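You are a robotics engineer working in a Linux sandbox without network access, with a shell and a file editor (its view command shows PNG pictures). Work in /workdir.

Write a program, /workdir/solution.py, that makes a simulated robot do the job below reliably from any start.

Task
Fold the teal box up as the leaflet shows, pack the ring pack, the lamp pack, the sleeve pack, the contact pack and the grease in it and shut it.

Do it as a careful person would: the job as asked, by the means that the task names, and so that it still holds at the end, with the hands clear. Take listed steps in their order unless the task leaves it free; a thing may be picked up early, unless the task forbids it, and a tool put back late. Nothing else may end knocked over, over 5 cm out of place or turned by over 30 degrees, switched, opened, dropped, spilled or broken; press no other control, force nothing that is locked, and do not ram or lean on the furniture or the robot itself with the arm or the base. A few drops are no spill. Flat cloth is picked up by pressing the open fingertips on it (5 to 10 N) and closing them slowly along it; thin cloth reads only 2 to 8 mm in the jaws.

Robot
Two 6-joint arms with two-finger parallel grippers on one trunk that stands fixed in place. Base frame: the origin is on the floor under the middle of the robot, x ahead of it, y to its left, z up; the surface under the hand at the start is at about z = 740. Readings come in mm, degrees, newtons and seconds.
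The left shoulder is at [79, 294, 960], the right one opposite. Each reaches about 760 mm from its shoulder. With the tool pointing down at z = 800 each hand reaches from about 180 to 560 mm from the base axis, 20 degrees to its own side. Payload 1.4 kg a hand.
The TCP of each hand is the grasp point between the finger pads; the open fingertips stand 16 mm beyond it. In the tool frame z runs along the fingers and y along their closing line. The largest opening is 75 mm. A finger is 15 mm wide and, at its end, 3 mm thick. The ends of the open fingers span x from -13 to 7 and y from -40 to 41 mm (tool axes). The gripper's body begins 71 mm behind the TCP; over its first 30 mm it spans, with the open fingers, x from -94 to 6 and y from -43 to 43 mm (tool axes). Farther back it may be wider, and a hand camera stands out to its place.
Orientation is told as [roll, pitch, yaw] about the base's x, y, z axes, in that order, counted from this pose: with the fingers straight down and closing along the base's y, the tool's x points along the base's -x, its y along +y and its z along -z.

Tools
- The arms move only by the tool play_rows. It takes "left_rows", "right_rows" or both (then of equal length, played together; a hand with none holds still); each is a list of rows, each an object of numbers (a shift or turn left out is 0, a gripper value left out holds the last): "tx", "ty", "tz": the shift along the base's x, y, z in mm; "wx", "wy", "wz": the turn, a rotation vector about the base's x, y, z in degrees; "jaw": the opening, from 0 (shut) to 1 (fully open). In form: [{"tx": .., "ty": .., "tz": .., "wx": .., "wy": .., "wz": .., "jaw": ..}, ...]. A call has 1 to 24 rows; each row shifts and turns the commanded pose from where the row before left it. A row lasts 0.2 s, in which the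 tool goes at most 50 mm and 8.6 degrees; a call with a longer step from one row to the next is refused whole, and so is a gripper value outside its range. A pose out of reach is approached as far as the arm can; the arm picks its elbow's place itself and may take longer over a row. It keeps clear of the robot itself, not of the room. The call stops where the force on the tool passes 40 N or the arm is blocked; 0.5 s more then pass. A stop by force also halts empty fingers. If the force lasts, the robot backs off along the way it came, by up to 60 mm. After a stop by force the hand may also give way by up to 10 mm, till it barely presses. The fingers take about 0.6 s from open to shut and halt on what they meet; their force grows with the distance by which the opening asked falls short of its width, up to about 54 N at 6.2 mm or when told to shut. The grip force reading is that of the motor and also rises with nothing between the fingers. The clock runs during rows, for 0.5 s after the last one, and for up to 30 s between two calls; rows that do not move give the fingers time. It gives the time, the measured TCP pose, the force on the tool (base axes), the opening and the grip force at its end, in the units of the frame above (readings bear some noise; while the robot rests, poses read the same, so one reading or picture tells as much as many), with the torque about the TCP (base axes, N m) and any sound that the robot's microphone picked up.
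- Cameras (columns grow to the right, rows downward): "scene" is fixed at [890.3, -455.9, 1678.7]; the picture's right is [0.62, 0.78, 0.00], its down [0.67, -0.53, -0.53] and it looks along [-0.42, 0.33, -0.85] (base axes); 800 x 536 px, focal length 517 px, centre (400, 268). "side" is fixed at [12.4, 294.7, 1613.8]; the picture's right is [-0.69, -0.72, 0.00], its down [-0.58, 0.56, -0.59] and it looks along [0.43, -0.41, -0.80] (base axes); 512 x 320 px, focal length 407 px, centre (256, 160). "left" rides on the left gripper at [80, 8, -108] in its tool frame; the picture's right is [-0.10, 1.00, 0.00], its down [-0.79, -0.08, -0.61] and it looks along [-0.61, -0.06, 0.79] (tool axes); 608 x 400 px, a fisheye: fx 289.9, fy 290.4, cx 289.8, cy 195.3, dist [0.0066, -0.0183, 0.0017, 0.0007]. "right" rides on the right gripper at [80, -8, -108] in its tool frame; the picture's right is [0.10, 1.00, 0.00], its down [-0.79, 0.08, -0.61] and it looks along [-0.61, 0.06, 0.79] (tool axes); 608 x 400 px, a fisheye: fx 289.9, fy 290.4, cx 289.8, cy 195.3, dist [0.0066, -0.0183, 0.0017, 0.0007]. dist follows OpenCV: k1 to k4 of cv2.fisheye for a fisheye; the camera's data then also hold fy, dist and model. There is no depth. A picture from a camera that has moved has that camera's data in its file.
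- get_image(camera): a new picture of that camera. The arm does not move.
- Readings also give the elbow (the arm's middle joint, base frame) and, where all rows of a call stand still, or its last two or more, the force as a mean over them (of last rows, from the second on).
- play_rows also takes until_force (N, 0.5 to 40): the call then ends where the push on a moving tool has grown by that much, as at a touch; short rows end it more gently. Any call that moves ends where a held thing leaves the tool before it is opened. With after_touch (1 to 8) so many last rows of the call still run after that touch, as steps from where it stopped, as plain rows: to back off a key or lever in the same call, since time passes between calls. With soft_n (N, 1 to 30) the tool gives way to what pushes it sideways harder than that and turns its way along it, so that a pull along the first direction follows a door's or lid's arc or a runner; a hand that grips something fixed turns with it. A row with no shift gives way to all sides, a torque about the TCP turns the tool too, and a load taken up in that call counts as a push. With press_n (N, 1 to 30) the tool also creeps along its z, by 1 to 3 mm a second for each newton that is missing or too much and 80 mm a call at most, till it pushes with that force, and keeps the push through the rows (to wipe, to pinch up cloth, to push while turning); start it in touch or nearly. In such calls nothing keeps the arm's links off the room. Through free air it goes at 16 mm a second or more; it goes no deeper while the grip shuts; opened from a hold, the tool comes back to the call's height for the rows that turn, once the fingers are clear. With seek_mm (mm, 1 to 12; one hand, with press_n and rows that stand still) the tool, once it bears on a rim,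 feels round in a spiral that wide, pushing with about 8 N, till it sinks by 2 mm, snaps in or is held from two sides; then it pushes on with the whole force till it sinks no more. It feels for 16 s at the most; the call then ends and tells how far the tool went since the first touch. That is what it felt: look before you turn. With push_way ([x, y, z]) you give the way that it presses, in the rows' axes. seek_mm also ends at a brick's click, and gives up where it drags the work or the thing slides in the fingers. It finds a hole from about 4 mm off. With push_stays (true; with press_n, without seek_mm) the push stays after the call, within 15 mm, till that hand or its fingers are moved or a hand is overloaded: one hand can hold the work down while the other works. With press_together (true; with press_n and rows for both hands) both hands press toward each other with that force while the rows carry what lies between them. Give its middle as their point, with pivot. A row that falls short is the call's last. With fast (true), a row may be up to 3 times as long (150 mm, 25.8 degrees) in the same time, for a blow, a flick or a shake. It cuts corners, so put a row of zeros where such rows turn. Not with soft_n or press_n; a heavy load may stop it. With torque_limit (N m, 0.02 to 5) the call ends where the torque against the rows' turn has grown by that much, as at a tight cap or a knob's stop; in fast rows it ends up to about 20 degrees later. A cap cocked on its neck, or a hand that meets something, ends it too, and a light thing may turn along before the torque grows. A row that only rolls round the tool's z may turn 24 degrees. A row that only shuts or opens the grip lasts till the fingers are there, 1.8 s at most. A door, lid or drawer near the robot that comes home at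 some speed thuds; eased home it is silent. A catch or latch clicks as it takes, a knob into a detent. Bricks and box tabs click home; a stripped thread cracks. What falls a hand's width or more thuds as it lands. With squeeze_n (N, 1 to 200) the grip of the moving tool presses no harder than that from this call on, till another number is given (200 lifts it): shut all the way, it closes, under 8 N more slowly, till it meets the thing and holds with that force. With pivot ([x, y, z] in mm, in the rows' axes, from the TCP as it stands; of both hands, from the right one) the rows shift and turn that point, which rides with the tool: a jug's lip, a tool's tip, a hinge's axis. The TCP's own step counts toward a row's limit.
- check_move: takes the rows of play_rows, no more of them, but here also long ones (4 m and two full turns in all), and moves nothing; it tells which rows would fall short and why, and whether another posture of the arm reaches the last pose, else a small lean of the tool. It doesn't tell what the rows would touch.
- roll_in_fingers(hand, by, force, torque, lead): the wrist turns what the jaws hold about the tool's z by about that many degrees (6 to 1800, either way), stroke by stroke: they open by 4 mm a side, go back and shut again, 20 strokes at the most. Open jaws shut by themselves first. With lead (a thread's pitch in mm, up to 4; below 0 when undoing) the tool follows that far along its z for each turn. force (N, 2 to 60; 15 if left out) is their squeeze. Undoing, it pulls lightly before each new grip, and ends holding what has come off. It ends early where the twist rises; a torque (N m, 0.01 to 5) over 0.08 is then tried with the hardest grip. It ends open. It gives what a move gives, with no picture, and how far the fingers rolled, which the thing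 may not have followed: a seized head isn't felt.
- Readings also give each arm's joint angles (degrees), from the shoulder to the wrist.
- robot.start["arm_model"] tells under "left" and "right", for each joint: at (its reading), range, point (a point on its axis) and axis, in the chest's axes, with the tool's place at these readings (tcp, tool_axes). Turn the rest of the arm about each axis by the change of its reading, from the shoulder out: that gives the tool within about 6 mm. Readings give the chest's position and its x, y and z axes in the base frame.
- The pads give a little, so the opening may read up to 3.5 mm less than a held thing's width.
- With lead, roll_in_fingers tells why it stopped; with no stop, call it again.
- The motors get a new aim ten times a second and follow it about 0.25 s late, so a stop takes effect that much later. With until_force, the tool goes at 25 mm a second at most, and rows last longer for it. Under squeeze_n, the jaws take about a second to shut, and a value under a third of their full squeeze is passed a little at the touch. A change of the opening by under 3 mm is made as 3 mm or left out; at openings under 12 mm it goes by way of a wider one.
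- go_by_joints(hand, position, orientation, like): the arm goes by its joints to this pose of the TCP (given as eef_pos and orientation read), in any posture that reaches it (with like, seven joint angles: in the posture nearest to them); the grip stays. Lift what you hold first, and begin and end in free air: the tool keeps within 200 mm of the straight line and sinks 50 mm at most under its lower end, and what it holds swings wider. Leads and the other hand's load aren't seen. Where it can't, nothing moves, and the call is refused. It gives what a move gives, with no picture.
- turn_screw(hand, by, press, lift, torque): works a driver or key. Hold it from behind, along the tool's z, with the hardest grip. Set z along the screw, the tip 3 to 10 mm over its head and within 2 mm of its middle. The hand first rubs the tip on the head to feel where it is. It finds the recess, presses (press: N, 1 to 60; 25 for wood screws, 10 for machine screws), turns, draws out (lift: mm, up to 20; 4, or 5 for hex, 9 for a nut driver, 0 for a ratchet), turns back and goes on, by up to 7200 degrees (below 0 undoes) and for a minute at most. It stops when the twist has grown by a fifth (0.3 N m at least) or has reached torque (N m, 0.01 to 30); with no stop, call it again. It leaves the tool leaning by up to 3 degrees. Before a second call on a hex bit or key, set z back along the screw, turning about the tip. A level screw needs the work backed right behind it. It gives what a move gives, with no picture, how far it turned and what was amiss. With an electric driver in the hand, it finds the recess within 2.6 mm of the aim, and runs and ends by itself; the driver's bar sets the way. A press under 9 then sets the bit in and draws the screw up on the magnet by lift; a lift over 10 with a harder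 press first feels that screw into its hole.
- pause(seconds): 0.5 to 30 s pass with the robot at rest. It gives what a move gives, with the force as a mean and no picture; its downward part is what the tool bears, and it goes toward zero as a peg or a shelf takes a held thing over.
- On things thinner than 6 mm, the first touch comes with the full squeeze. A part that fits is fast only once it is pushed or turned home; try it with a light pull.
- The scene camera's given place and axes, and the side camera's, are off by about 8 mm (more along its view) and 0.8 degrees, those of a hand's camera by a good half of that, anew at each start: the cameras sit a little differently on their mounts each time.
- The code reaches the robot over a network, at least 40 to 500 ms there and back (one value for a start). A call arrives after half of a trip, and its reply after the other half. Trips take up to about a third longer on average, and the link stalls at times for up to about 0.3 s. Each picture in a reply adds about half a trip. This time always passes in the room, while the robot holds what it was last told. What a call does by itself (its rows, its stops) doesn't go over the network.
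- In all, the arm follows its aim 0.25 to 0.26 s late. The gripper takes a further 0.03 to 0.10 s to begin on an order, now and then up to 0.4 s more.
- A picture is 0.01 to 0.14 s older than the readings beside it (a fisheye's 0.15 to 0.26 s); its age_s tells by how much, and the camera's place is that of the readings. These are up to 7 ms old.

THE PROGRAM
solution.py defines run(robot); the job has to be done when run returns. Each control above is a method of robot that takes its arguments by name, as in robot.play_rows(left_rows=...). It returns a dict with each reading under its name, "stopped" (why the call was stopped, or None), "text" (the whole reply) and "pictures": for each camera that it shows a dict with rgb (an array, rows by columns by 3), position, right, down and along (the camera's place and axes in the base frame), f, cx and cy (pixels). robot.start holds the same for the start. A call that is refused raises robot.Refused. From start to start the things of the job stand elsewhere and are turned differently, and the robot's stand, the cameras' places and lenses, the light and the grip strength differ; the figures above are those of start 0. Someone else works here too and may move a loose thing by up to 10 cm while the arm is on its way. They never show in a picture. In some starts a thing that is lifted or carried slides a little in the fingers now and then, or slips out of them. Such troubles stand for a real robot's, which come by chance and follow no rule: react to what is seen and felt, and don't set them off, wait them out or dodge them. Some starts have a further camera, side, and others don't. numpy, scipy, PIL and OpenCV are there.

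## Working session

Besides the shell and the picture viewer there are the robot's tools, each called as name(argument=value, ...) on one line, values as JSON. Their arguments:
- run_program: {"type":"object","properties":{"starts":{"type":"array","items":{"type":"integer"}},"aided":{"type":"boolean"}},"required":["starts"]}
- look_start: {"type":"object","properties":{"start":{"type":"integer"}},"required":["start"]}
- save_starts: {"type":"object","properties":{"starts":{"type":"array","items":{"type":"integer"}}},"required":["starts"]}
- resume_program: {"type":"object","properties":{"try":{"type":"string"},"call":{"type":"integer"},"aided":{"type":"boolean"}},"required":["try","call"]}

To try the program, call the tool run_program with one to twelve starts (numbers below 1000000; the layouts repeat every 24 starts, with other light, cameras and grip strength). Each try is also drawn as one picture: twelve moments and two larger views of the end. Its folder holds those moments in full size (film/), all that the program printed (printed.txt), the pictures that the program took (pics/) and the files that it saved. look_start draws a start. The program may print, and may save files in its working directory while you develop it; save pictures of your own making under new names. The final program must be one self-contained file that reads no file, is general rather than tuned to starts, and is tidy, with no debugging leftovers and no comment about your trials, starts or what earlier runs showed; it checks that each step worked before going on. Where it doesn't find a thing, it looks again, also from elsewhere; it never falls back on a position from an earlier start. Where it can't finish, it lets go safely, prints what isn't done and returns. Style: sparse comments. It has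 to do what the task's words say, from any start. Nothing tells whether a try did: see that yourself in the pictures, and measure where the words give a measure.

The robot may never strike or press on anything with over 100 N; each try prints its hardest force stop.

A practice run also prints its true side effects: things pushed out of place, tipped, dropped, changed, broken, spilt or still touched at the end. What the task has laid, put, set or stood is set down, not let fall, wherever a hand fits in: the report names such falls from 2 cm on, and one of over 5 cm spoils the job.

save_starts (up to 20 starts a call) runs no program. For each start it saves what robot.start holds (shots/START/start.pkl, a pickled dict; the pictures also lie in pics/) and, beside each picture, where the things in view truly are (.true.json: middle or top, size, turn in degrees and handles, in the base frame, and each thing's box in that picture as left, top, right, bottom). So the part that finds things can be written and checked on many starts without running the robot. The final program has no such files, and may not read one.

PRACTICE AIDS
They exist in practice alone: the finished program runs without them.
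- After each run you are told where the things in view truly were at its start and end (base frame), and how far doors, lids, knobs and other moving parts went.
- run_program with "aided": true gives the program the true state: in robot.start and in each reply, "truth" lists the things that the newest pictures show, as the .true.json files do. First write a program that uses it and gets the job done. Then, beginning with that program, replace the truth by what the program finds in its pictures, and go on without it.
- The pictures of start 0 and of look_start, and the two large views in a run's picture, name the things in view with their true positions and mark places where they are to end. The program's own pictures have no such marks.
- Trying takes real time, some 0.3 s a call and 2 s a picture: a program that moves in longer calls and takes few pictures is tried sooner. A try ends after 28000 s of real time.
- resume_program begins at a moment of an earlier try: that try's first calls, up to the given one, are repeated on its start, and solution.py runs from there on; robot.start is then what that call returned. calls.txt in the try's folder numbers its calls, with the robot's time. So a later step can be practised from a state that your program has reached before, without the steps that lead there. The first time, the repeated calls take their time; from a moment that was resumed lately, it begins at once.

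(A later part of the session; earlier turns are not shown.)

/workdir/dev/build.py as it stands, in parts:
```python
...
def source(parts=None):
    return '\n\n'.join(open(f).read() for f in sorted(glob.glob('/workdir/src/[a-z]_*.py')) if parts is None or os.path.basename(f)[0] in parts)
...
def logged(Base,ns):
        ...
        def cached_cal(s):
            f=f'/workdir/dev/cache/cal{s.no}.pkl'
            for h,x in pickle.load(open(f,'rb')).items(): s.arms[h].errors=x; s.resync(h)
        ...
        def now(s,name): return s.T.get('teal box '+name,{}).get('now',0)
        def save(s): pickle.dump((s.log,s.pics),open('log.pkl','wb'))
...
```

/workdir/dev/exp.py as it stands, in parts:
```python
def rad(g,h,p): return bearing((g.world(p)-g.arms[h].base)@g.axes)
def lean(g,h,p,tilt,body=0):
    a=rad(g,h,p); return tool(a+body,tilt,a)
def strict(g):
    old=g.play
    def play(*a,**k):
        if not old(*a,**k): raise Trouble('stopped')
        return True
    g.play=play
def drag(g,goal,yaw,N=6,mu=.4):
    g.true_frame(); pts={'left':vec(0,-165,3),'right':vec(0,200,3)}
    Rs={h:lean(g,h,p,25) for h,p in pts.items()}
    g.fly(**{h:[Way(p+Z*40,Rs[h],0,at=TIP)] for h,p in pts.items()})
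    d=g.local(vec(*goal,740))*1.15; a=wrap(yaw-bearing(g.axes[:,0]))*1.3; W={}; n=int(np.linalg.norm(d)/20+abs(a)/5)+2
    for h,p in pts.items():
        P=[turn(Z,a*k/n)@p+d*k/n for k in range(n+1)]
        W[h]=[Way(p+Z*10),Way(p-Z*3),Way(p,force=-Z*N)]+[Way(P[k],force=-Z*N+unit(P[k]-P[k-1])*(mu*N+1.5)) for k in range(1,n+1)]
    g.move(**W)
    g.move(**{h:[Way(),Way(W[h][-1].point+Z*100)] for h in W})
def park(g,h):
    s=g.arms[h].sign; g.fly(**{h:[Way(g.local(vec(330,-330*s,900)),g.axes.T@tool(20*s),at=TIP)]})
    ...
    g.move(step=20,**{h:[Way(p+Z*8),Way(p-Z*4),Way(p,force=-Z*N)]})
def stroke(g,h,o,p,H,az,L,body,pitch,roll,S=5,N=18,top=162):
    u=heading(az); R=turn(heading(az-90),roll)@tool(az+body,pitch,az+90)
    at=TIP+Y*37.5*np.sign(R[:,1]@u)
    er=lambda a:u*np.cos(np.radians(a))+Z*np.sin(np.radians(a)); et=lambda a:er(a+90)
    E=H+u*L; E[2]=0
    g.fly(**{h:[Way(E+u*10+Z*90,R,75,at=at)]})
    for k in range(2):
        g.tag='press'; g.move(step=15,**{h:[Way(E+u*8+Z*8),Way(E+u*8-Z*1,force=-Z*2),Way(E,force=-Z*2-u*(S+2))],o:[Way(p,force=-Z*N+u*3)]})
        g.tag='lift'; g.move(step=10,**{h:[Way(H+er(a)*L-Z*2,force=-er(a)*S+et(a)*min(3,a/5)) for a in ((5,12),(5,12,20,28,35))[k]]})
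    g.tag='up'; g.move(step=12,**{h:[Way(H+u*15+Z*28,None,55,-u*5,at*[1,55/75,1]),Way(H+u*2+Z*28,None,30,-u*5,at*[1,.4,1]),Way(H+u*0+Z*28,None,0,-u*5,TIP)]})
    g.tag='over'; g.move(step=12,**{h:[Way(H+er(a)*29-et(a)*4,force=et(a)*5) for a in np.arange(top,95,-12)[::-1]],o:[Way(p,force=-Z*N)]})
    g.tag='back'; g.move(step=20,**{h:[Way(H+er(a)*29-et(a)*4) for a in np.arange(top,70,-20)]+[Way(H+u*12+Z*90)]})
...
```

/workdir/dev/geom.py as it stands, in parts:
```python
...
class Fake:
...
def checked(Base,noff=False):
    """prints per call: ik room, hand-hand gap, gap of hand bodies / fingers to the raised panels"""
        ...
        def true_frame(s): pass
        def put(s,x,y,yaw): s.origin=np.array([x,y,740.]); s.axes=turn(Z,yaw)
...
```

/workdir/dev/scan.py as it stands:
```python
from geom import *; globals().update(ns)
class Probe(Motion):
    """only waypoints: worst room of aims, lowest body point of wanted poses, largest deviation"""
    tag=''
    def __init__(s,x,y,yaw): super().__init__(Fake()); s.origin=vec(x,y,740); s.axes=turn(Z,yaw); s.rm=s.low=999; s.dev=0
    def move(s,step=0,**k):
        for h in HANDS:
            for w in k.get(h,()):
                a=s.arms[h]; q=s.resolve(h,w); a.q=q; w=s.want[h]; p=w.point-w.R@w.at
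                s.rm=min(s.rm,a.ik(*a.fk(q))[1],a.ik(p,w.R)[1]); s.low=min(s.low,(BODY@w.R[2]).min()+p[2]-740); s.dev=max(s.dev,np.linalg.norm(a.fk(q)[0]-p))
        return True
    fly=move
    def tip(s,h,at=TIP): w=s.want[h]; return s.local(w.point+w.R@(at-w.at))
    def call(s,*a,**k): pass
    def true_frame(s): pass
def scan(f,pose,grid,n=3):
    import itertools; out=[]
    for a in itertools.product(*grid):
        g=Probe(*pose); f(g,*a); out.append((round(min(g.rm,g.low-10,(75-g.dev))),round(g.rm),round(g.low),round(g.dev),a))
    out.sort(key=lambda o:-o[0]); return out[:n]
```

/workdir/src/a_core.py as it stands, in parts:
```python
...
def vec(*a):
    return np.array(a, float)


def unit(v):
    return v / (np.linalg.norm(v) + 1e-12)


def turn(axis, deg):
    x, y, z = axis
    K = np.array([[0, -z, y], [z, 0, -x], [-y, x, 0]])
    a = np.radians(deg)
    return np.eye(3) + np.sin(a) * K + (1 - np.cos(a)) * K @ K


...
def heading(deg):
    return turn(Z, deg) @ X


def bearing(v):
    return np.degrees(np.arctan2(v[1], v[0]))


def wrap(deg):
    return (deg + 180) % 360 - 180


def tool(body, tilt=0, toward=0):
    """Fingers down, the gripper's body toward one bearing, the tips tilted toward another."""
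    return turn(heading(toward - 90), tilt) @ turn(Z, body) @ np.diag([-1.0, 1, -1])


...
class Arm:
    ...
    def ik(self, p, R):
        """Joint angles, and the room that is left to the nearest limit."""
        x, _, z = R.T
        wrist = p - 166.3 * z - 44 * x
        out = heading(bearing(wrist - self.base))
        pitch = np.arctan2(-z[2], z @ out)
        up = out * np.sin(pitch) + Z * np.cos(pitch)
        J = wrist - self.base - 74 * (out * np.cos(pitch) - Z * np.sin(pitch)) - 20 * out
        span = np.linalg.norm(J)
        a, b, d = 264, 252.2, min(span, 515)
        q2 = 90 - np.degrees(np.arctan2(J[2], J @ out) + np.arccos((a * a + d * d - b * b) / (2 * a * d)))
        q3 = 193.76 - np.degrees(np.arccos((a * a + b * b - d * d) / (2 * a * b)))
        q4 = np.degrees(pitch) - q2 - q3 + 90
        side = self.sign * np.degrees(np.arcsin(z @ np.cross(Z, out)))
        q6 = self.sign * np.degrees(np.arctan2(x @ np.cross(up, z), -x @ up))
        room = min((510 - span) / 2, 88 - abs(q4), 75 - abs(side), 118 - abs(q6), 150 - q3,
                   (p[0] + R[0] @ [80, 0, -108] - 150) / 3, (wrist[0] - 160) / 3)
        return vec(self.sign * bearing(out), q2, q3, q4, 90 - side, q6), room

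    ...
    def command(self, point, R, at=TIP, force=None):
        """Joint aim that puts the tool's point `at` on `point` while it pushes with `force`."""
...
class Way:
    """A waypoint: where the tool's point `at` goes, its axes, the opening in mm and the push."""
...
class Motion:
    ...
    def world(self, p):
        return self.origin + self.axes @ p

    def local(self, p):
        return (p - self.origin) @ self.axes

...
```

```bash
cd /workdir
python3 - <<'E'
s=open('src/a_core.py').read()
s=s.replace("""(p[0] + R[0] @ [80, 0, -108] - 150) / 3, (wrist[0] - 160) / 3)""","""(p[0] + R[0] @ [80, 0, -108] - 190) / 3, (p[0] + R[0] @ [-94, 0, -90] - 165) / 3,
                   (wrist[0] - 180) / 3)""")
open('src/a_core.py','w').write(s)
s=open('dev/exp.py').read()
s=s.replace("""def lean(g,h,p,tilt,body=0):
    a=rad(g,h,p); return""","""def lean(g,h,p,tilt=None,body=0):
    if tilt is None: tilt=np.clip((np.linalg.norm((g.world(p)-g.arms[h].base)[:2])-340)/6.5,-8,42)
    a=rad(g,h,p); return""")
s=s.replace("vec(0,200,3)","vec(-50,190,3)").replace("lean(g,h,p,25)","lean(g,h,p)").replace("Way(P[k],force=","Way(P[k],lean(g,h,P[k]),force=")
open('dev/exp.py','w').write(s)
E
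cat > dev/t.py <<'E'
from geom import *; globals().update(ns); exec(open('/workdir/dev/exp.py').read())
G=checked(Motion)
g=G(); g.put(505,21,161); drag(g,(385,-100),165)
for f in (two,one):
    g=G(); g.put(385,-100,165); f(g)
E
cd dev; python3 t.py | cut -d' ' -f2,5,7 | tr '\n' ';'
cat > ../solution.py <<'E'
import sys; sys.path.insert(0,'/workdir/dev')
import build; exec(build.source('a')); exec(open('/workdir/dev/exp.py').read())
G=build.logged(Motion,globals())
def run(robot):
    g=G(robot); g.cached_cal(); strict(g)
    try:
        drag(g,(385,-100),165)
        (two if g.no==8 else one)(g)
    except Trouble: pass
    finally: g.save()
E
```

```text
 19 999; 33 999; 30 999; 18 27; 40 28; 16 61;press 23 54;lift 32 59;press 30 54;lift 30 44;up 32 30;over 34 38;back 26 49; 19 999; -9 999;slide -1 999;load 20 999;roll 32 999;unroll 28 999;roll2 30 999;close 30 999;open 27 999; 11 999;slide 11 999;load 15 999;roll 24 999;unroll 18 999;roll2 19 999;close 29 999;open 23 999;
```

run_program(starts=[8,80], aided=true)

```text
start 8: the program ran to its end; ended at 27 s after 11 calls; force stops 0; side effects: kitbox is still touched; picture: runs/020_start8/film.png
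truly, at the start (base frame, mm): teal box middle [505.0, 21.0, 741.0], turned 161.0 degrees; ring pack middle [612.0, 309.0, 750.0], turned -54.0 degrees; teal box inside top [505.0, 19.0, 743.0], turned 161.0 degrees; lamp pack middle [536.0, 373.0, 751.0], turned -38.0 degrees; sleeve pack middle [393.0, 244.0, 750.0], turned -137.0 degrees; contact pack middle [462.0, 310.0, 749.0], turned 155.0 degrees; grease middle [301.0, 219.0, 750.0], turned -89.0 degrees; teal box right back ear middle [347.0, -43.0, 741.0], turned to 0.0 degrees (shut 90.0, open 0.0); teal box right side middle [384.0, 63.0, 741.0], turned to 0.0 degrees (shut 90.0, open 0.0); teal box right lid wing middle [320.0, -152.0, 741.0], turned to 0.0 degrees (shut 90.0, open 0.0); teal box right front ear middle [422.0, 169.0, 741.0], turned to -0.0 degrees (shut 90.0, open 0.0); teal box back wall middle [468.0, -86.0, 741.0], turned to -0.0 degrees (shut 90.0, open 0.0); green patch lead middle [287.0, 473.0, 743.0]; green patch plug middle [405.0, 439.0, 745.0], turned -78.0 degrees; teal box lid middle [432.0, -188.0, 741.0], turned to 0.0 degrees (shut 90.0, open 0.0); teal box front wall middle [543.0, 128.0, 741.0], turned to -0.0 degrees (shut 90.0, open 0.0)
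truly, at the end (base frame, mm): teal box middle [398.0, -86.0, 741.0], turned 159.0 degrees; ring pack middle [612.0, 309.0, 750.0], turned -54.0 degrees; teal box inside top [398.0, -88.0, 743.0], turned 159.0 degrees; lamp pack middle [536.0, 373.0, 751.0], turned -38.0 degrees; sleeve pack middle [393.0, 244.0, 750.0], turned -137.0 degrees; contact pack middle [462.0, 310.0, 749.0], turned 155.0 degrees; grease middle [301.0, 219.0, 750.0], turned -89.0 degrees; teal box front wall middle [438.0, 20.0, 742.0], turned to 0.0 degrees (shut 90.0, open 0.0); teal box left side middle [518.0, -132.0, 742.0], turned to 0.0 degrees (shut 90.0, open 0.0); teal box left back ear middle [478.0, -237.0, 742.0], turned to 0.0 degrees (shut 90.0, open 0.0); teal box back wall middle [358.0, -192.0, 741.0], turned to -0.0 degrees (shut 90.0, open 0.0); teal box wall top middle [449.0, 47.0, 742.0], turned to 0.1 degrees (shut 90.0, open 0.0); teal box right side middle [278.0, -41.0, 742.0], turned to 0.0 degrees (shut 90.0, open 0.0); teal box right front ear middle [318.0, 64.0, 742.0], turned to 0.0 degrees (shut 90.0, open 0.0); teal box inner wall middle [459.0, 75.0, 742.0], turned to 0.1 degrees (shut 90.0, open 0.0); teal box left front ear middle [558.0, -26.0, 742.0], turned to 0.0 degrees (shut 90.0, open 0.0)
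truly, parts that move: teal box right back ear turns from 90 (shut) to 0 (open) degrees: 0 at the start, 0 to 0 on the way, 0 at the end; teal box right side turns from 90 (shut) to 0 (open) degrees: 0 at the start, 0 to 0 on the way, 0 at the end; teal box right lid wing turns from 90 (shut) to 0 (open) degrees: 0 at the start, 0 to 0 on the way, 0 at the end; teal box right front ear turns from 90 (shut) to 0 (open) degrees: -0 at the start, -0 to -0 on the way, 0 at the end; teal box back wall turns from 90 (shut) to 0 (open) degrees: -0 at the start, -0 to -0 on the way, -0 at the end; teal box lid turns from 90 (shut) to 0 (open) degrees: 0 at the start, 0 to 0 on the way, -0 at the end; teal box front wall turns from 90 (shut) to 0 (open) degrees: -0 at the start, -0 to -0 on the way, 0 at the end; teal box inner wall turns from 90 (shut) to 0 (open) degrees: -0 at the start, -0 to 0.1 on the way, 0.1 at the end

start 80: the program ran to its end; ended at 13 s after 5 calls; force stops 0; side effects: none; picture: runs/020_start80/film.png
truly, at the start (base frame, mm): teal box middle [505.0, 21.0, 741.0], turned 161.0 degrees; ring pack middle [612.0, 309.0, 750.0], turned -54.0 degrees; teal box inside top [505.0, 19.0, 743.0], turned 161.0 degrees; lamp pack middle [536.0, 373.0, 751.0], turned -38.0 degrees; sleeve pack middle [393.0, 244.0, 750.0], turned -137.0 degrees; contact pack middle [462.0, 310.0, 749.0], turned 155.0 degrees; grease middle [301.0, 219.0, 750.0], turned -89.0 degrees; teal box right back ear middle [347.0, -43.0, 741.0], turned to 0.0 degrees (shut 90.0, open 0.0); teal box right side middle [384.0, 63.0, 741.0], turned to 0.0 degrees (shut 90.0, open 0.0); teal box right lid wing middle [320.0, -152.0, 741.0], turned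 to 0.0 degrees (shut 90.0, open 0.0); teal box back wall middle [468.0, -86.0, 741.0], turned to -0.0 degrees (shut 90.0, open 0.0); teal box right front ear middle [422.0, 169.0, 741.0], turned to -0.0 degrees (shut 90.0, open 0.0); teal box lid middle [432.0, -188.0, 741.0], turned to 0.0 degrees (shut 90.0, open 0.0); green patch lead middle [287.0, 473.0, 743.0]; green patch plug middle [405.0, 439.0, 745.0], turned -78.0 degrees; teal box front wall middle [543.0, 128.0, 741.0], turned to -0.0 degrees (shut 90.0, open 0.0)
truly, at the end (base frame, mm): teal box middle [410.0, -80.0, 742.0], turned 162.0 degrees; ring pack middle [612.0, 309.0, 750.0], turned -54.0 degrees; teal box inside top [409.0, -82.0, 743.0], turned 162.0 degrees; lamp pack middle [536.0, 373.0, 751.0], turned -38.0 degrees; sleeve pack middle [393.0, 244.0, 750.0], turned -137.0 degrees; contact pack middle [462.0, 310.0, 749.0], turned 155.0 degrees; grease middle [301.0, 219.0, 750.0], turned -89.0 degrees; teal box left back ear middle [497.0, -227.0, 742.0], turned to 0.0 degrees (shut 90.0, open 0.0); teal box left side middle [532.0, -120.0, 742.0], turned to 0.0 degrees (shut 90.0, open 0.0); teal box back wall middle [375.0, -188.0, 742.0], turned to -0.0 degrees (shut 90.0, open 0.0); teal box left lid wing middle [452.0, -331.0, 742.0], turned to 0.0 degrees (shut 90.0, open 0.0); teal box left front ear middle [567.0, -13.0, 742.0], turned to 0.0 degrees (shut 90.0, open 0.0); green patch plug middle [405.0, 439.0, 745.0], turned -78.0 degrees; teal box lid middle [341.0, -291.0, 741.0], turned to 0.0 degrees (shut 90.0, open 0.0); green patch lead middle [287.0, 473.0, 743.0]; teal box front wall middle [445.0, 27.0, 741.0], turned to 0.0 degrees (shut 90.0, open 0.0)
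truly, parts that move: teal box right back ear turns from 90 (shut) to 0 (open) degrees: 0 at the start, 0 to 0 on the way, 0 at the end; teal box right side turns from 90 (shut) to 0 (open) degrees: 0 at the start, 0 to 0 on the way, 0 at the end; teal box right lid wing turns from 90 (shut) to 0 (open) degrees: 0 at the start, 0 to 0 on the way, 0 at the end; teal box back wall turns from 90 (shut) to 0 (open) degrees: -0 at the start, -0 to -0 on the way, -0 at the end; teal box right front ear turns from 90 (shut) to 0 (open) degrees: -0 at the start, -0 to -0 on the way, 0 at the end; teal box lid turns from 90 (shut) to 0 (open) degrees: 0 at the start, 0 to 0 on the way, 0 at the end; teal box front wall turns from 90 (shut) to 0 (open) degrees: -0 at the start, -0 to -0 on the way, 0 at the end; teal box inner wall turns from 90 (shut) to 0 (open) degrees: -0 at the start, -0 to 0.1 on the way, 0.1 at the end
```

```bash
cd /workdir; for d in runs/020_*; do echo $d; cat $d/out.txt; done
```

```text
runs/020_start8
#1 drag t=2 l[3 -165 46] e[3 0 3] F[-4 -1 -1] o0/41 r[-51 188 46] e[-1 -2 3] F[1 1 0] o0/41 | 505,21,161 
#2 drag t=6 l[102 21 2] e[1 9 -1] F[0 -1 4] o0/41 r[24 371 1] e[6 10 -2] F[1 -1 2] o0/41 | 403,-85,162 
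#3 drag t=8 l[103 14 101] e[3 1 -2] F[-4 1 -1] o0/42 r[20 362 100] e[2 1 -3] F[1 1 -4] o0/41 | 402,-85,162 
#4 hold t=10 l[35 -50 93] e[0 0 0] F[-6 2 0] o0/42 | 402,-85,162 
#5 hold t=13 l[39 -53 1] e[4 -3 -2] F[2 0 18] o0/41 | 402,-85,162 
#6 stroke t=16 r[-166 47 91] e[-1 2 1] F[5 3 -1] o75/0 | 402,-85,162 
#7 stroke press t=19 l[38 -52 1] e[3 -2 -2] F[4 0 17] o0/42 r[-150 47 -3] e[5 2 -3] F[-3 3 3] o75/0 | 402,-85,161 
#8 stroke lift t=20 r[-150 48 4] e[3 3 -6] F[-9 -1 -2] o75/0 | 402,-85,161 L=6
#9 stroke press t=23 l[38 -52 1] e[3 -2 -2] F[5 -1 17] o0/42 r[-148 46 -3] e[7 1 -3] F[-9 -1 3] o75/0 | 401,-86,161 L=0
#10 stroke lift t=25 r[-103 56 15] e[42 11 -15] F[-4 -5 -2] o75/0 | 398,-86,159 
#11 stroke up t=27 ['right hand out of reach, approached as far as the arm can: row 1 (row 1: the arm would meet the other arm; short by 10.0 mm and 1.0 degrees)'] r[-60 55 24] e[42 10 -5] F[-2 -1 -1] o55/0 | 398,-86,159 
runs/020_start80
#1 drag t=2 l[2 -166 44] e[2 -1 1] F[8 1 1] o0/42 r[-49 189 46] e[1 -1 3] F[2 1 1] o0/42 | 505,21,161 
#2 drag t=6 l[99 20 1] e[-1 8 -2] F[-3 -2 3] o0/42 r[18 363 3] e[0 2 0] F[-2 -4 5] o0/42 | 410,-80,162 
#3 drag t=8 l[102 14 100] e[2 2 -3] F[-2 0 -2] o0/42 r[21 361 100] e[3 0 -3] F[0 -1 -1] o0/42 | 410,-80,162 
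#4 park t=10 l[263 -237 160] e[-3 -2 0] F[-5 -2 0] o0/42 | 410,-80,162 
#5 pinch t=13 ['right hand out of reach, approached as far as the arm can: row 9 (row 9: joint 4 at its end (1 is at the shoulder); short by 15.0 mm and 6.0 degrees)'] r[-185 57 91] e[-20 2 1] F[13 11 -4] o73/0 | 410,-80,162 
```

```bash
cd /workdir
python3 - <<'E'
s=open('dev/exp.py').read()
s=s[:s.index('def stroke(')]
s+='''
HULL=np.array([(x,y,-71) for x in(-94,6) for y in(-43,43)]+[(102,y,z) for y in(-26,26) for z in(-90,-130)])
def ease(g,h,way,floor=12):
    """room of a waypoint: joints, table, give"""
    a=g.arms[h]; R=g.axes@way.R; p=g.world(way.point); F=None if way.force is None else g.axes@way.force
    aim=a.fk(a.command(p,R,way.at,F)); tcp=p-R@way.at
    return min(a.ik(*aim)[1],a.ik(tcp,R)[1]-3,(HULL@R[2]).min()+tcp[2]-TABLE-floor,90-np.linalg.norm(aim[0]-tcp))
def grip(az,body,roll,pitch): return turn(heading(az-90),roll)@tool(az+body,pitch,az+90)
def plan_pinch(g,hands,Hs,az,L,N=16,top=45):
    u=heading(az); best=(-999,)
    for h in hands:
      for H in Hs:
        for body in (90,-90):
            sg=-np.sign(body); pin=H-u*18; picks=[]
            for roll,w,n in ((-7,73,0),(top,45,N)):
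                picks.append(max((ease(g,h,Way(pin,grip(az,body,roll,p),w,-Z*n-u*n*.15,TIP-Y*sg*w/2))-.25*abs(p),p) for p in range(-25,26,5)))
            best=max(best,(min(picks)[0],h,tuple(H),body,picks[0][1],picks[1][1]))
    return best
def pinch(g,h,H,body,p0,p1,az,L,N=16,S=7,top=45):
    H=vec(*H); u=heading(az); R=lambda roll:grip(az,body,roll,np.interp(roll,(0,top),(p0,p1))); sg=-np.sign(body); assert sg==np.sign(R(0)[:,1]@u)
    inner=lambda w:TIP-Y*sg*w/2; outer=lambda w:inner(-w)
    E=H+u*L; E[2]=0; w0=min(73,L+24)
    def M(tag,W,**k): g.tag=tag; g.move(**{h:W},**k)
    g.fly(**{h:[Way(E+u*10+Z*90,R(-7),w0,at=outer(w0))]})
    M('slide',[Way(E+u*10+Z*8),Way(E+u*10,force=-Z*2),Way(E-u*3,force=-Z*2-u*2)],step=15)
    pin=g.tip(h,inner(w0)); pin[2]=3
    P=lambda roll,w,j=None,n=N:Way(pin,R(roll),w if j is None else j,-Z*n-u*n*.15,inner(w))
    M('load',[P(-5,w0,n=4),P(-4.5,w0)]+[P(-4.5,w0,w0-15)]*4,squeeze_n=S,step=15)
    M('roll',[P(a,w0-2-a/8,w0-18) for a in np.linspace(0,top,8)])
    M('unroll',[P(top,66,75),P(top,75)]+[P(a,75) for a in np.linspace(top,0,7)[1:]])
    M('roll2',[P(0,w0-4,w0-16)]*4+[P(a,w0-6-a/3,w0-16-a/3) for a in np.linspace(0,top,8)[1:]],squeeze_n=S+3)
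    M('close',[P(top,w) for w in np.linspace(w0-26,6,9)]+[P(top,6)]*4,squeeze_n=S+6)
    M('open',[P(top,w,n=N*.6) for w in (20,35,50,65)]+[P(a,65,n=N*.5) for a in np.linspace(top,8,6)]+[Way(pin+Z*3),Way(pin+Z*90)])
def slide(g,h,p,d,N=10):
    n=int(np.linalg.norm(d)/25)+1; P=[p+d*k/n for k in range(n+1)]
    g.fly(**{h:[Way(p+Z*60,lean(g,h,p),0,at=TIP)]})
    g.move(step=30,**{h:[Way(p+Z*10),Way(p-Z*3),Way(p,force=-Z*N)]+[Way(q,lean(g,h,q),force=-Z*N+unit(d)*(.4*N+1.5)) for q in P[1:]]+[Way(force=-Z*N),Way(),Way(P[-1]+Z*60)]})
def carry(g,h,p,az,body,goal,yaw,tilt=0):
    """grip the wall at p (top middle; az = its outward bearing) and set the base to goal/yaw"""
    R=tool(az+body,tilt,az+90); g.fly(**{h:[Way(p+Z*70,R,40,at=TIP)]})
    g.move(step=20,**{h:[Way(p)]+[Way(jaw=0)]*4},squeeze_n=20)
    d=g.local(vec(*goal,740)); a=wrap(yaw-bearing(g.axes[:,0])); n=int(np.linalg.norm(d)/25+abs(a)/5)+2
    W=[Way(turn(Z,a*k/n)@p+d*k/n,turn(Z,a*k/n)@R) for k in range(1,n+1)]
    g.tag='carry'; g.move(**{h:W}); g.move(**{h:[Way(jaw=40)]*3+[Way(W[-1].point+Z*70)]})
def side(g,s,**k):
    g.true_frame(); b=plan_pinch(g,['right'],[vec(101.5*s,y,1.5) for y in(-55,-28,0,28,55)],90-90*s,53.5); print(b)
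    pinch(g,*b[1:],90-90*s,53.5,**k)
'''
open('dev/exp.py','w').write(s)
E
cat > dev/t.py <<'E'
from geom import *; globals().update(ns); exec(open('/workdir/dev/exp.py').read())
G=checked(Motion); g=G()
for s,poses in ((1,[(x,y,a) for x,y in((440,-200),(460,-230),(420,-100)) for a in (158,185,211)]),(-1,[(400,-100,150),(400,-150,150),(420,-150,150),(400,-150,165),(400,-200,170),(380,-120,180)])):
  for p in poses:
    g.put(*p); b=plan_pinch(g,['right'],[vec(101.5*s,y,1.5) for y in(-55,-28,0,28,55)],90-90*s,53.5); print(s,p,round(b[0]),b[2][1],b[3:])
E
cd dev; time python3 t.py
```

```text
1 (440, -200, 158) 13 -55.0 (-90, 0, -25)
1 (440, -200, 185) -1 -55.0 (90, 0, -20)
1 (440, -200, 211) 1 28.0 (-90, 0, 20)
1 (460, -230, 158) 6 -28.0 (-90, 10, -25)
1 (460, -230, 185) -6 -55.0 (90, 0, -25)
1 (460, -230, 211) 1 0.0 (-90, 5, 20)
1 (420, -100, 158) 21 0.0 (-90, 0, -20)
1 (420, -100, 185) 2 28.0 (90, 0, -20)
1 (420, -100, 211) -9 55.0 (-90, 0, 20)
-1 (400, -100, 150) 19 55.0 (90, 20, -10)
-1 (400, -150, 150) 18 55.0 (90, 20, -10)
-1 (420, -150, 150) 14 55.0 (90, 20, -10)
-1 (400, -150, 165) 7 55.0 (90, 25, -15)
-1 (400, -200, 170) 4 0.0 (90, 25, -20)
-1 (380, -120, 180) 3 28.0 (90, 25, -20)
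real	0m3.939s
user	0m3.923s
sys	0m0.213s
```

```bash
cd /workdir; cat > solution.py <<'E'
import sys; sys.path.insert(0,'/workdir/dev')
import build; exec(build.source('a')); exec(open('/workdir/dev/exp.py').read())
G=build.logged(Motion,globals())
def run(robot):
    g=G(robot); g.cached_cal(); strict(g); k=dict(N=16,S=7) if g.no==80 else dict(N=20,S=8)
    try:
        park(g,'left'); g.true_frame(); slide(g,'right',vec(0,50,3),g.local(vec(420,-100,740))*1.3,10 if g.no==80 else 18)
        side(g,1,**k)
        if g.now('right side')<55: return
        g.true_frame(); carry(g,'right',vec(103,20,25),0,-90,(400,-110),150)
        side(g,-1,**k)
    except Trouble: pass
    finally: g.save()
E
```

```text
(no output)
```

run_program(starts=[56,80], aided=true)

```text
start 56: the program ran to its end; ended at 34 s after 11 calls; force stops 0; side effects: none; picture: runs/021_start56/film.png
truly, at the start (base frame, mm): teal box middle [505.0, 21.0, 741.0], turned 161.0 degrees; ring pack middle [612.0, 309.0, 750.0], turned -54.0 degrees; teal box inside top [505.0, 19.0, 743.0], turned 161.0 degrees; lamp pack middle [536.0, 373.0, 751.0], turned -38.0 degrees; sleeve pack middle [393.0, 244.0, 750.0], turned -137.0 degrees; contact pack middle [462.0, 310.0, 749.0], turned 155.0 degrees; grease middle [301.0, 219.0, 750.0], turned -89.0 degrees; teal box right back ear middle [347.0, -43.0, 741.0], turned to 0.0 degrees (shut 90.0, open 0.0); teal box right side middle [384.0, 63.0, 741.0], turned to 0.0 degrees (shut 90.0, open 0.0); teal box right lid wing middle [320.0, -152.0, 741.0], turned to 0.0 degrees (shut 90.0, open 0.0); teal box right front ear middle [422.0, 169.0, 741.0], turned to -0.0 degrees (shut 90.0, open 0.0); green patch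 lead middle [287.0, 473.0, 743.0]; green patch plug middle [405.0, 439.0, 745.0], turned -78.0 degrees; teal box back wall middle [468.0, -86.0, 741.0], turned to -0.0 degrees (shut 90.0, open 0.0); teal box lid middle [432.0, -188.0, 741.0], turned to 0.0 degrees (shut 90.0, open 0.0); teal box front wall middle [543.0, 128.0, 741.0], turned to -0.0 degrees (shut 90.0, open 0.0)
truly, at the end (base frame, mm): teal box middle [421.0, -101.0, 742.0], turned 159.0 degrees; ring pack middle [612.0, 309.0, 750.0], turned -54.0 degrees; teal box inside top [420.0, -103.0, 743.0], turned 159.0 degrees; lamp pack middle [536.0, 373.0, 751.0], turned -38.0 degrees; sleeve pack middle [393.0, 244.0, 750.0], turned -137.0 degrees; contact pack middle [462.0, 310.0, 749.0], turned 155.0 degrees; grease middle [301.0, 219.0, 750.0], turned -89.0 degrees; teal box right side middle [301.0, -56.0, 742.0], turned to 0.0 degrees (shut 90.0, open 0.0); teal box right front ear middle [340.0, 49.0, 742.0], turned to 0.0 degrees (shut 90.0, open 0.0); teal box right back ear middle [261.0, -161.0, 742.0], turned to 0.1 degrees (shut 90.0, open 0.0); teal box front wall middle [460.0, 5.0, 742.0], turned to 0.0 degrees (shut 90.0, open 0.0); teal box wall top middle [471.0, 33.0, 742.0], turned to 0.0 degrees (shut 90.0, open 0.0); teal box back wall middle [381.0, -207.0, 742.0], turned to 0.0 degrees (shut 90.0, open 0.0); teal box inner wall middle [481.0, 60.0, 742.0], turned to -0.0 degrees (shut 90.0, open 0.0); green patch plug middle [405.0, 439.0, 745.0], turned -78.0 degrees; green patch lead middle [287.0, 473.0, 743.0]
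truly, parts that move: teal box right back ear turns from 90 (shut) to 0 (open) degrees: 0 at the start, 0 to 0.1 on the way, 0.1 at the end; teal box right side turns from 90 (shut) to 0 (open) degrees: 0 at the start, 0 to 0.1 on the way, 0 at the end; teal box right lid wing turns from 90 (shut) to 0 (open) degrees: 0 at the start, 0 to 0 on the way, 0 at the end; teal box right front ear turns from 90 (shut) to 0 (open) degrees: -0 at the start, -0 to -0 on the way, 0 at the end; teal box back wall turns from 90 (shut) to 0 (open) degrees: -0 at the start, -0 to -0 on the way, 0 at the end; teal box lid turns from 90 (shut) to 0 (open) degrees: 0 at the start, 0 to 0 on the way, 0 at the end; teal box front wall turns from 90 (shut) to 0 (open) degrees: -0 at the start, -0 to -0 on the way, 0 at the end; teal box left side turns from 90 (shut) to 0 (open) degrees: 0 at the start, 0 to 0.1 on the way, 0.1 at the end

start 80: the program ran to its end; ended at 36 s after 11 calls; force stops 0; side effects: none; picture: runs/021_start80/film.png
truly, at the start (base frame, mm): teal box middle [505.0, 21.0, 741.0], turned 161.0 degrees; ring pack middle [612.0, 309.0, 750.0], turned -54.0 degrees; teal box inside top [505.0, 19.0, 743.0], turned 161.0 degrees; lamp pack middle [536.0, 373.0, 751.0], turned -38.0 degrees; sleeve pack middle [393.0, 244.0, 750.0], turned -137.0 degrees; contact pack middle [462.0, 310.0, 749.0], turned 155.0 degrees; grease middle [301.0, 219.0, 750.0], turned -89.0 degrees; teal box right back ear middle [347.0, -43.0, 741.0], turned to 0.0 degrees (shut 90.0, open 0.0); teal box right side middle [384.0, 63.0, 741.0], turned to 0.0 degrees (shut 90.0, open 0.0); teal box right lid wing middle [320.0, -152.0, 741.0], turned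 to 0.0 degrees (shut 90.0, open 0.0); teal box back wall middle [468.0, -86.0, 741.0], turned to -0.0 degrees (shut 90.0, open 0.0); teal box right front ear middle [422.0, 169.0, 741.0], turned to -0.0 degrees (shut 90.0, open 0.0); teal box lid middle [432.0, -188.0, 741.0], turned to 0.0 degrees (shut 90.0, open 0.0); green patch lead middle [287.0, 473.0, 743.0]; green patch plug middle [405.0, 439.0, 745.0], turned -78.0 degrees; teal box front wall middle [543.0, 128.0, 741.0], turned to -0.0 degrees (shut 90.0, open 0.0)
truly, at the end (base frame, mm): teal box middle [424.0, -88.0, 742.0], turned 160.0 degrees; ring pack middle [612.0, 309.0, 750.0], turned -54.0 degrees; teal box inside top [424.0, -90.0, 743.0], turned 160.0 degrees; lamp pack middle [536.0, 373.0, 751.0], turned -38.0 degrees; sleeve pack middle [393.0, 244.0, 750.0], turned -137.0 degrees; contact pack middle [462.0, 310.0, 749.0], turned 155.0 degrees; grease middle [301.0, 219.0, 750.0], turned -89.0 degrees; teal box right side middle [304.0, -44.0, 742.0], turned to 0.0 degrees (shut 90.0, open 0.0); teal box right back ear middle [265.0, -149.0, 742.0], turned to 0.1 degrees (shut 90.0, open 0.0); teal box right front ear middle [343.0, 62.0, 742.0], turned to 0.2 degrees (shut 90.0, open 0.0); teal box back wall middle [385.0, -194.0, 742.0], turned to 0.0 degrees (shut 90.0, open 0.0); teal box front wall middle [463.0, 18.0, 742.0], turned to 0.0 degrees (shut 90.0, open 0.0); teal box wall top middle [474.0, 46.0, 742.0], turned to 0.0 degrees (shut 90.0, open 0.0); green patch plug middle [405.0, 439.0, 745.0], turned -78.0 degrees; green patch lead middle [287.0, 473.0, 743.0]; teal box inner wall middle [484.0, 74.0, 742.0], turned to 0.0 degrees (shut 90.0, open 0.0)
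truly, parts that move: teal box right back ear turns from 90 (shut) to 0 (open) degrees: 0 at the start, 0 to 0.1 on the way, 0.1 at the end; teal box right side turns from 90 (shut) to 0 (open) degrees: 0 at the start, 0 to 0.1 on the way, 0 at the end; teal box right lid wing turns from 90 (shut) to 0 (open) degrees: 0 at the start, 0 to 0 on the way, 0 at the end; teal box back wall turns from 90 (shut) to 0 (open) degrees: -0 at the start, -0 to -0 on the way, 0 at the end; teal box right front ear turns from 90 (shut) to 0 (open) degrees: -0 at the start, -0 to 0.2 on the way, 0.2 at the end; teal box lid turns from 90 (shut) to 0 (open) degrees: 0 at the start, 0 to 0 on the way, 0 at the end; teal box front wall turns from 90 (shut) to 0 (open) degrees: -0 at the start, -0 to -0 on the way, 0 at the end; teal box left side turns from 90 (shut) to 0 (open) degrees: 0 at the start, 0 to 0.1 on the way, 0.1 at the end
```

```bash
cd /workdir; for d in runs/021_*; do echo $d; cat $d/out.txt; done
```

```text
runs/021_start56
#1 park t=1 l[328 329 159] e[-2 -1 -1] F[-3 0 0] o75/0 | 505,21,161 
#2 slide t=3 r[-1 48 67] e[-1 -2 4] F[-2 -4 2] o0/42 | 505,21,161 
#3 slide t=8 r[53 236 63] e[0 2 0] F[1 0 -2] o0/43 | 419,-100,160 
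(np.float64(18.647732369304194), 'right', (np.float64(101.5), np.float64(-28.0), np.float64(1.5)), -90, 0, -20)
#4 pinch t=10 r[166 -28 90] e[1 0 0] F[-1 -4 0] o73/0 | 419,-100,160 
#5 M slide t=13 r[150 -26 4] e[-2 2 4] F[3 6 4] o73/1 | 421,-101,159 
#6 M load t=20 r[82 -25 3] e[4 0 0] F[1 0 20] o71/6 | 421,-101,159 
#7 M roll t=22 r[72 -23 -1] e[-6 3 -4] F[5 0 17] o55/0 | 421,-101,159 
#8 M unroll t=25 r[81 -25 3] e[3 0 0] F[2 -3 18] o74/0 | 421,-101,159 
#9 M roll2 t=28 r[75 -23 0] e[-3 3 -3] F[1 -1 19] o43/0 | 421,-101,159 
#10 M close t=31 r[77 -22 1] e[-1 3 -2] F[4 0 18] o4/0 | 421,-101,159 
#11 M open t=34 r[78 -25 91] e[0 0 -2] F[0 0 -3] o65/0 | 421,-101,159 
runs/021_start80
#1 park t=1 l[331 331 163] e[1 1 3] F[0 -1 2] o75/0 | 505,21,161 
#2 slide t=3 r[-1 47 66] e[-1 -3 3] F[0 -1 2] o0/35 | 505,21,161 
#3 slide t=8 r[54 235 62] e[1 0 -1] F[-1 0 -1] o0/35 | 427,-89,160 
(np.float64(18.34999077637312), 'right', (np.float64(101.5), np.float64(0.0), np.float64(1.5)), -90, 0, -20)
#4 pinch t=11 r[168 0 89] e[3 0 -1] F[-1 -6 0] o73/0 | 427,-89,160 
#5 M slide t=13 r[158 3 -1] e[6 3 -1] F[6 4 2] o74/2 | 428,-89,160 
#6 M load t=20 r[89 2 4] e[4 -1 1] F[3 -1 16] o71/8 | 426,-89,160 
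#7 M roll t=23 r[81 5 0] e[-4 2 -3] F[2 0 16] o55/0 | 426,-89,160 
#8 M unroll t=26 r[89 2 4] e[4 0 1] F[3 1 16] o75/0 | 426,-89,160 
#9 M roll2 t=29 r[84 4 0] e[-1 2 -3] F[4 1 16] o44/0 | 424,-88,160 
#10 M close t=32 r[87 5 3] e[1 2 0] F[4 1 16] o6/0 | 424,-88,160 
#11 M open t=36 r[88 2 90] e[3 -1 -3] F[1 4 -2] o65/0 | 424,-88,160 
```

```bash
cd /workdir; ls; ls src dev; wc -l src/* dev/*.py
```

```text
dev
geo.py
pics
runs
shots
solution.py
src
start0
view
dev:
__pycache__
aik.py
build.py
cache
cal.pkl
cal.py
cal2.py
cal3.py
cal4.py
calib.py
clash.py
exp.py
flat.py
geom.py
kin.py
mont.py
reach.py
rect.npy
rect.py
rig.py
rig2.py
scan.py
stiff.py
t.py
top.py
util.py

src:
a_core.py
  245 src/a_core.py
   23 dev/aik.py
   42 dev/build.py
   36 dev/cal.py
   56 dev/cal2.py
   60 dev/cal3.py
   29 dev/cal4.py
   41 dev/calib.py
   43 dev/clash.py
   72 dev/exp.py
   63 dev/flat.py
   87 dev/geom.py
   33 dev/kin.py
   15 dev/mont.py
   16 dev/reach.py
   26 dev/rect.py
   75 dev/rig.py
   51 dev/rig2.py
   20 dev/scan.py
   10 dev/stiff.py
    5 dev/t.py
   14 dev/top.py
   23 dev/util.py
 1085 total
```

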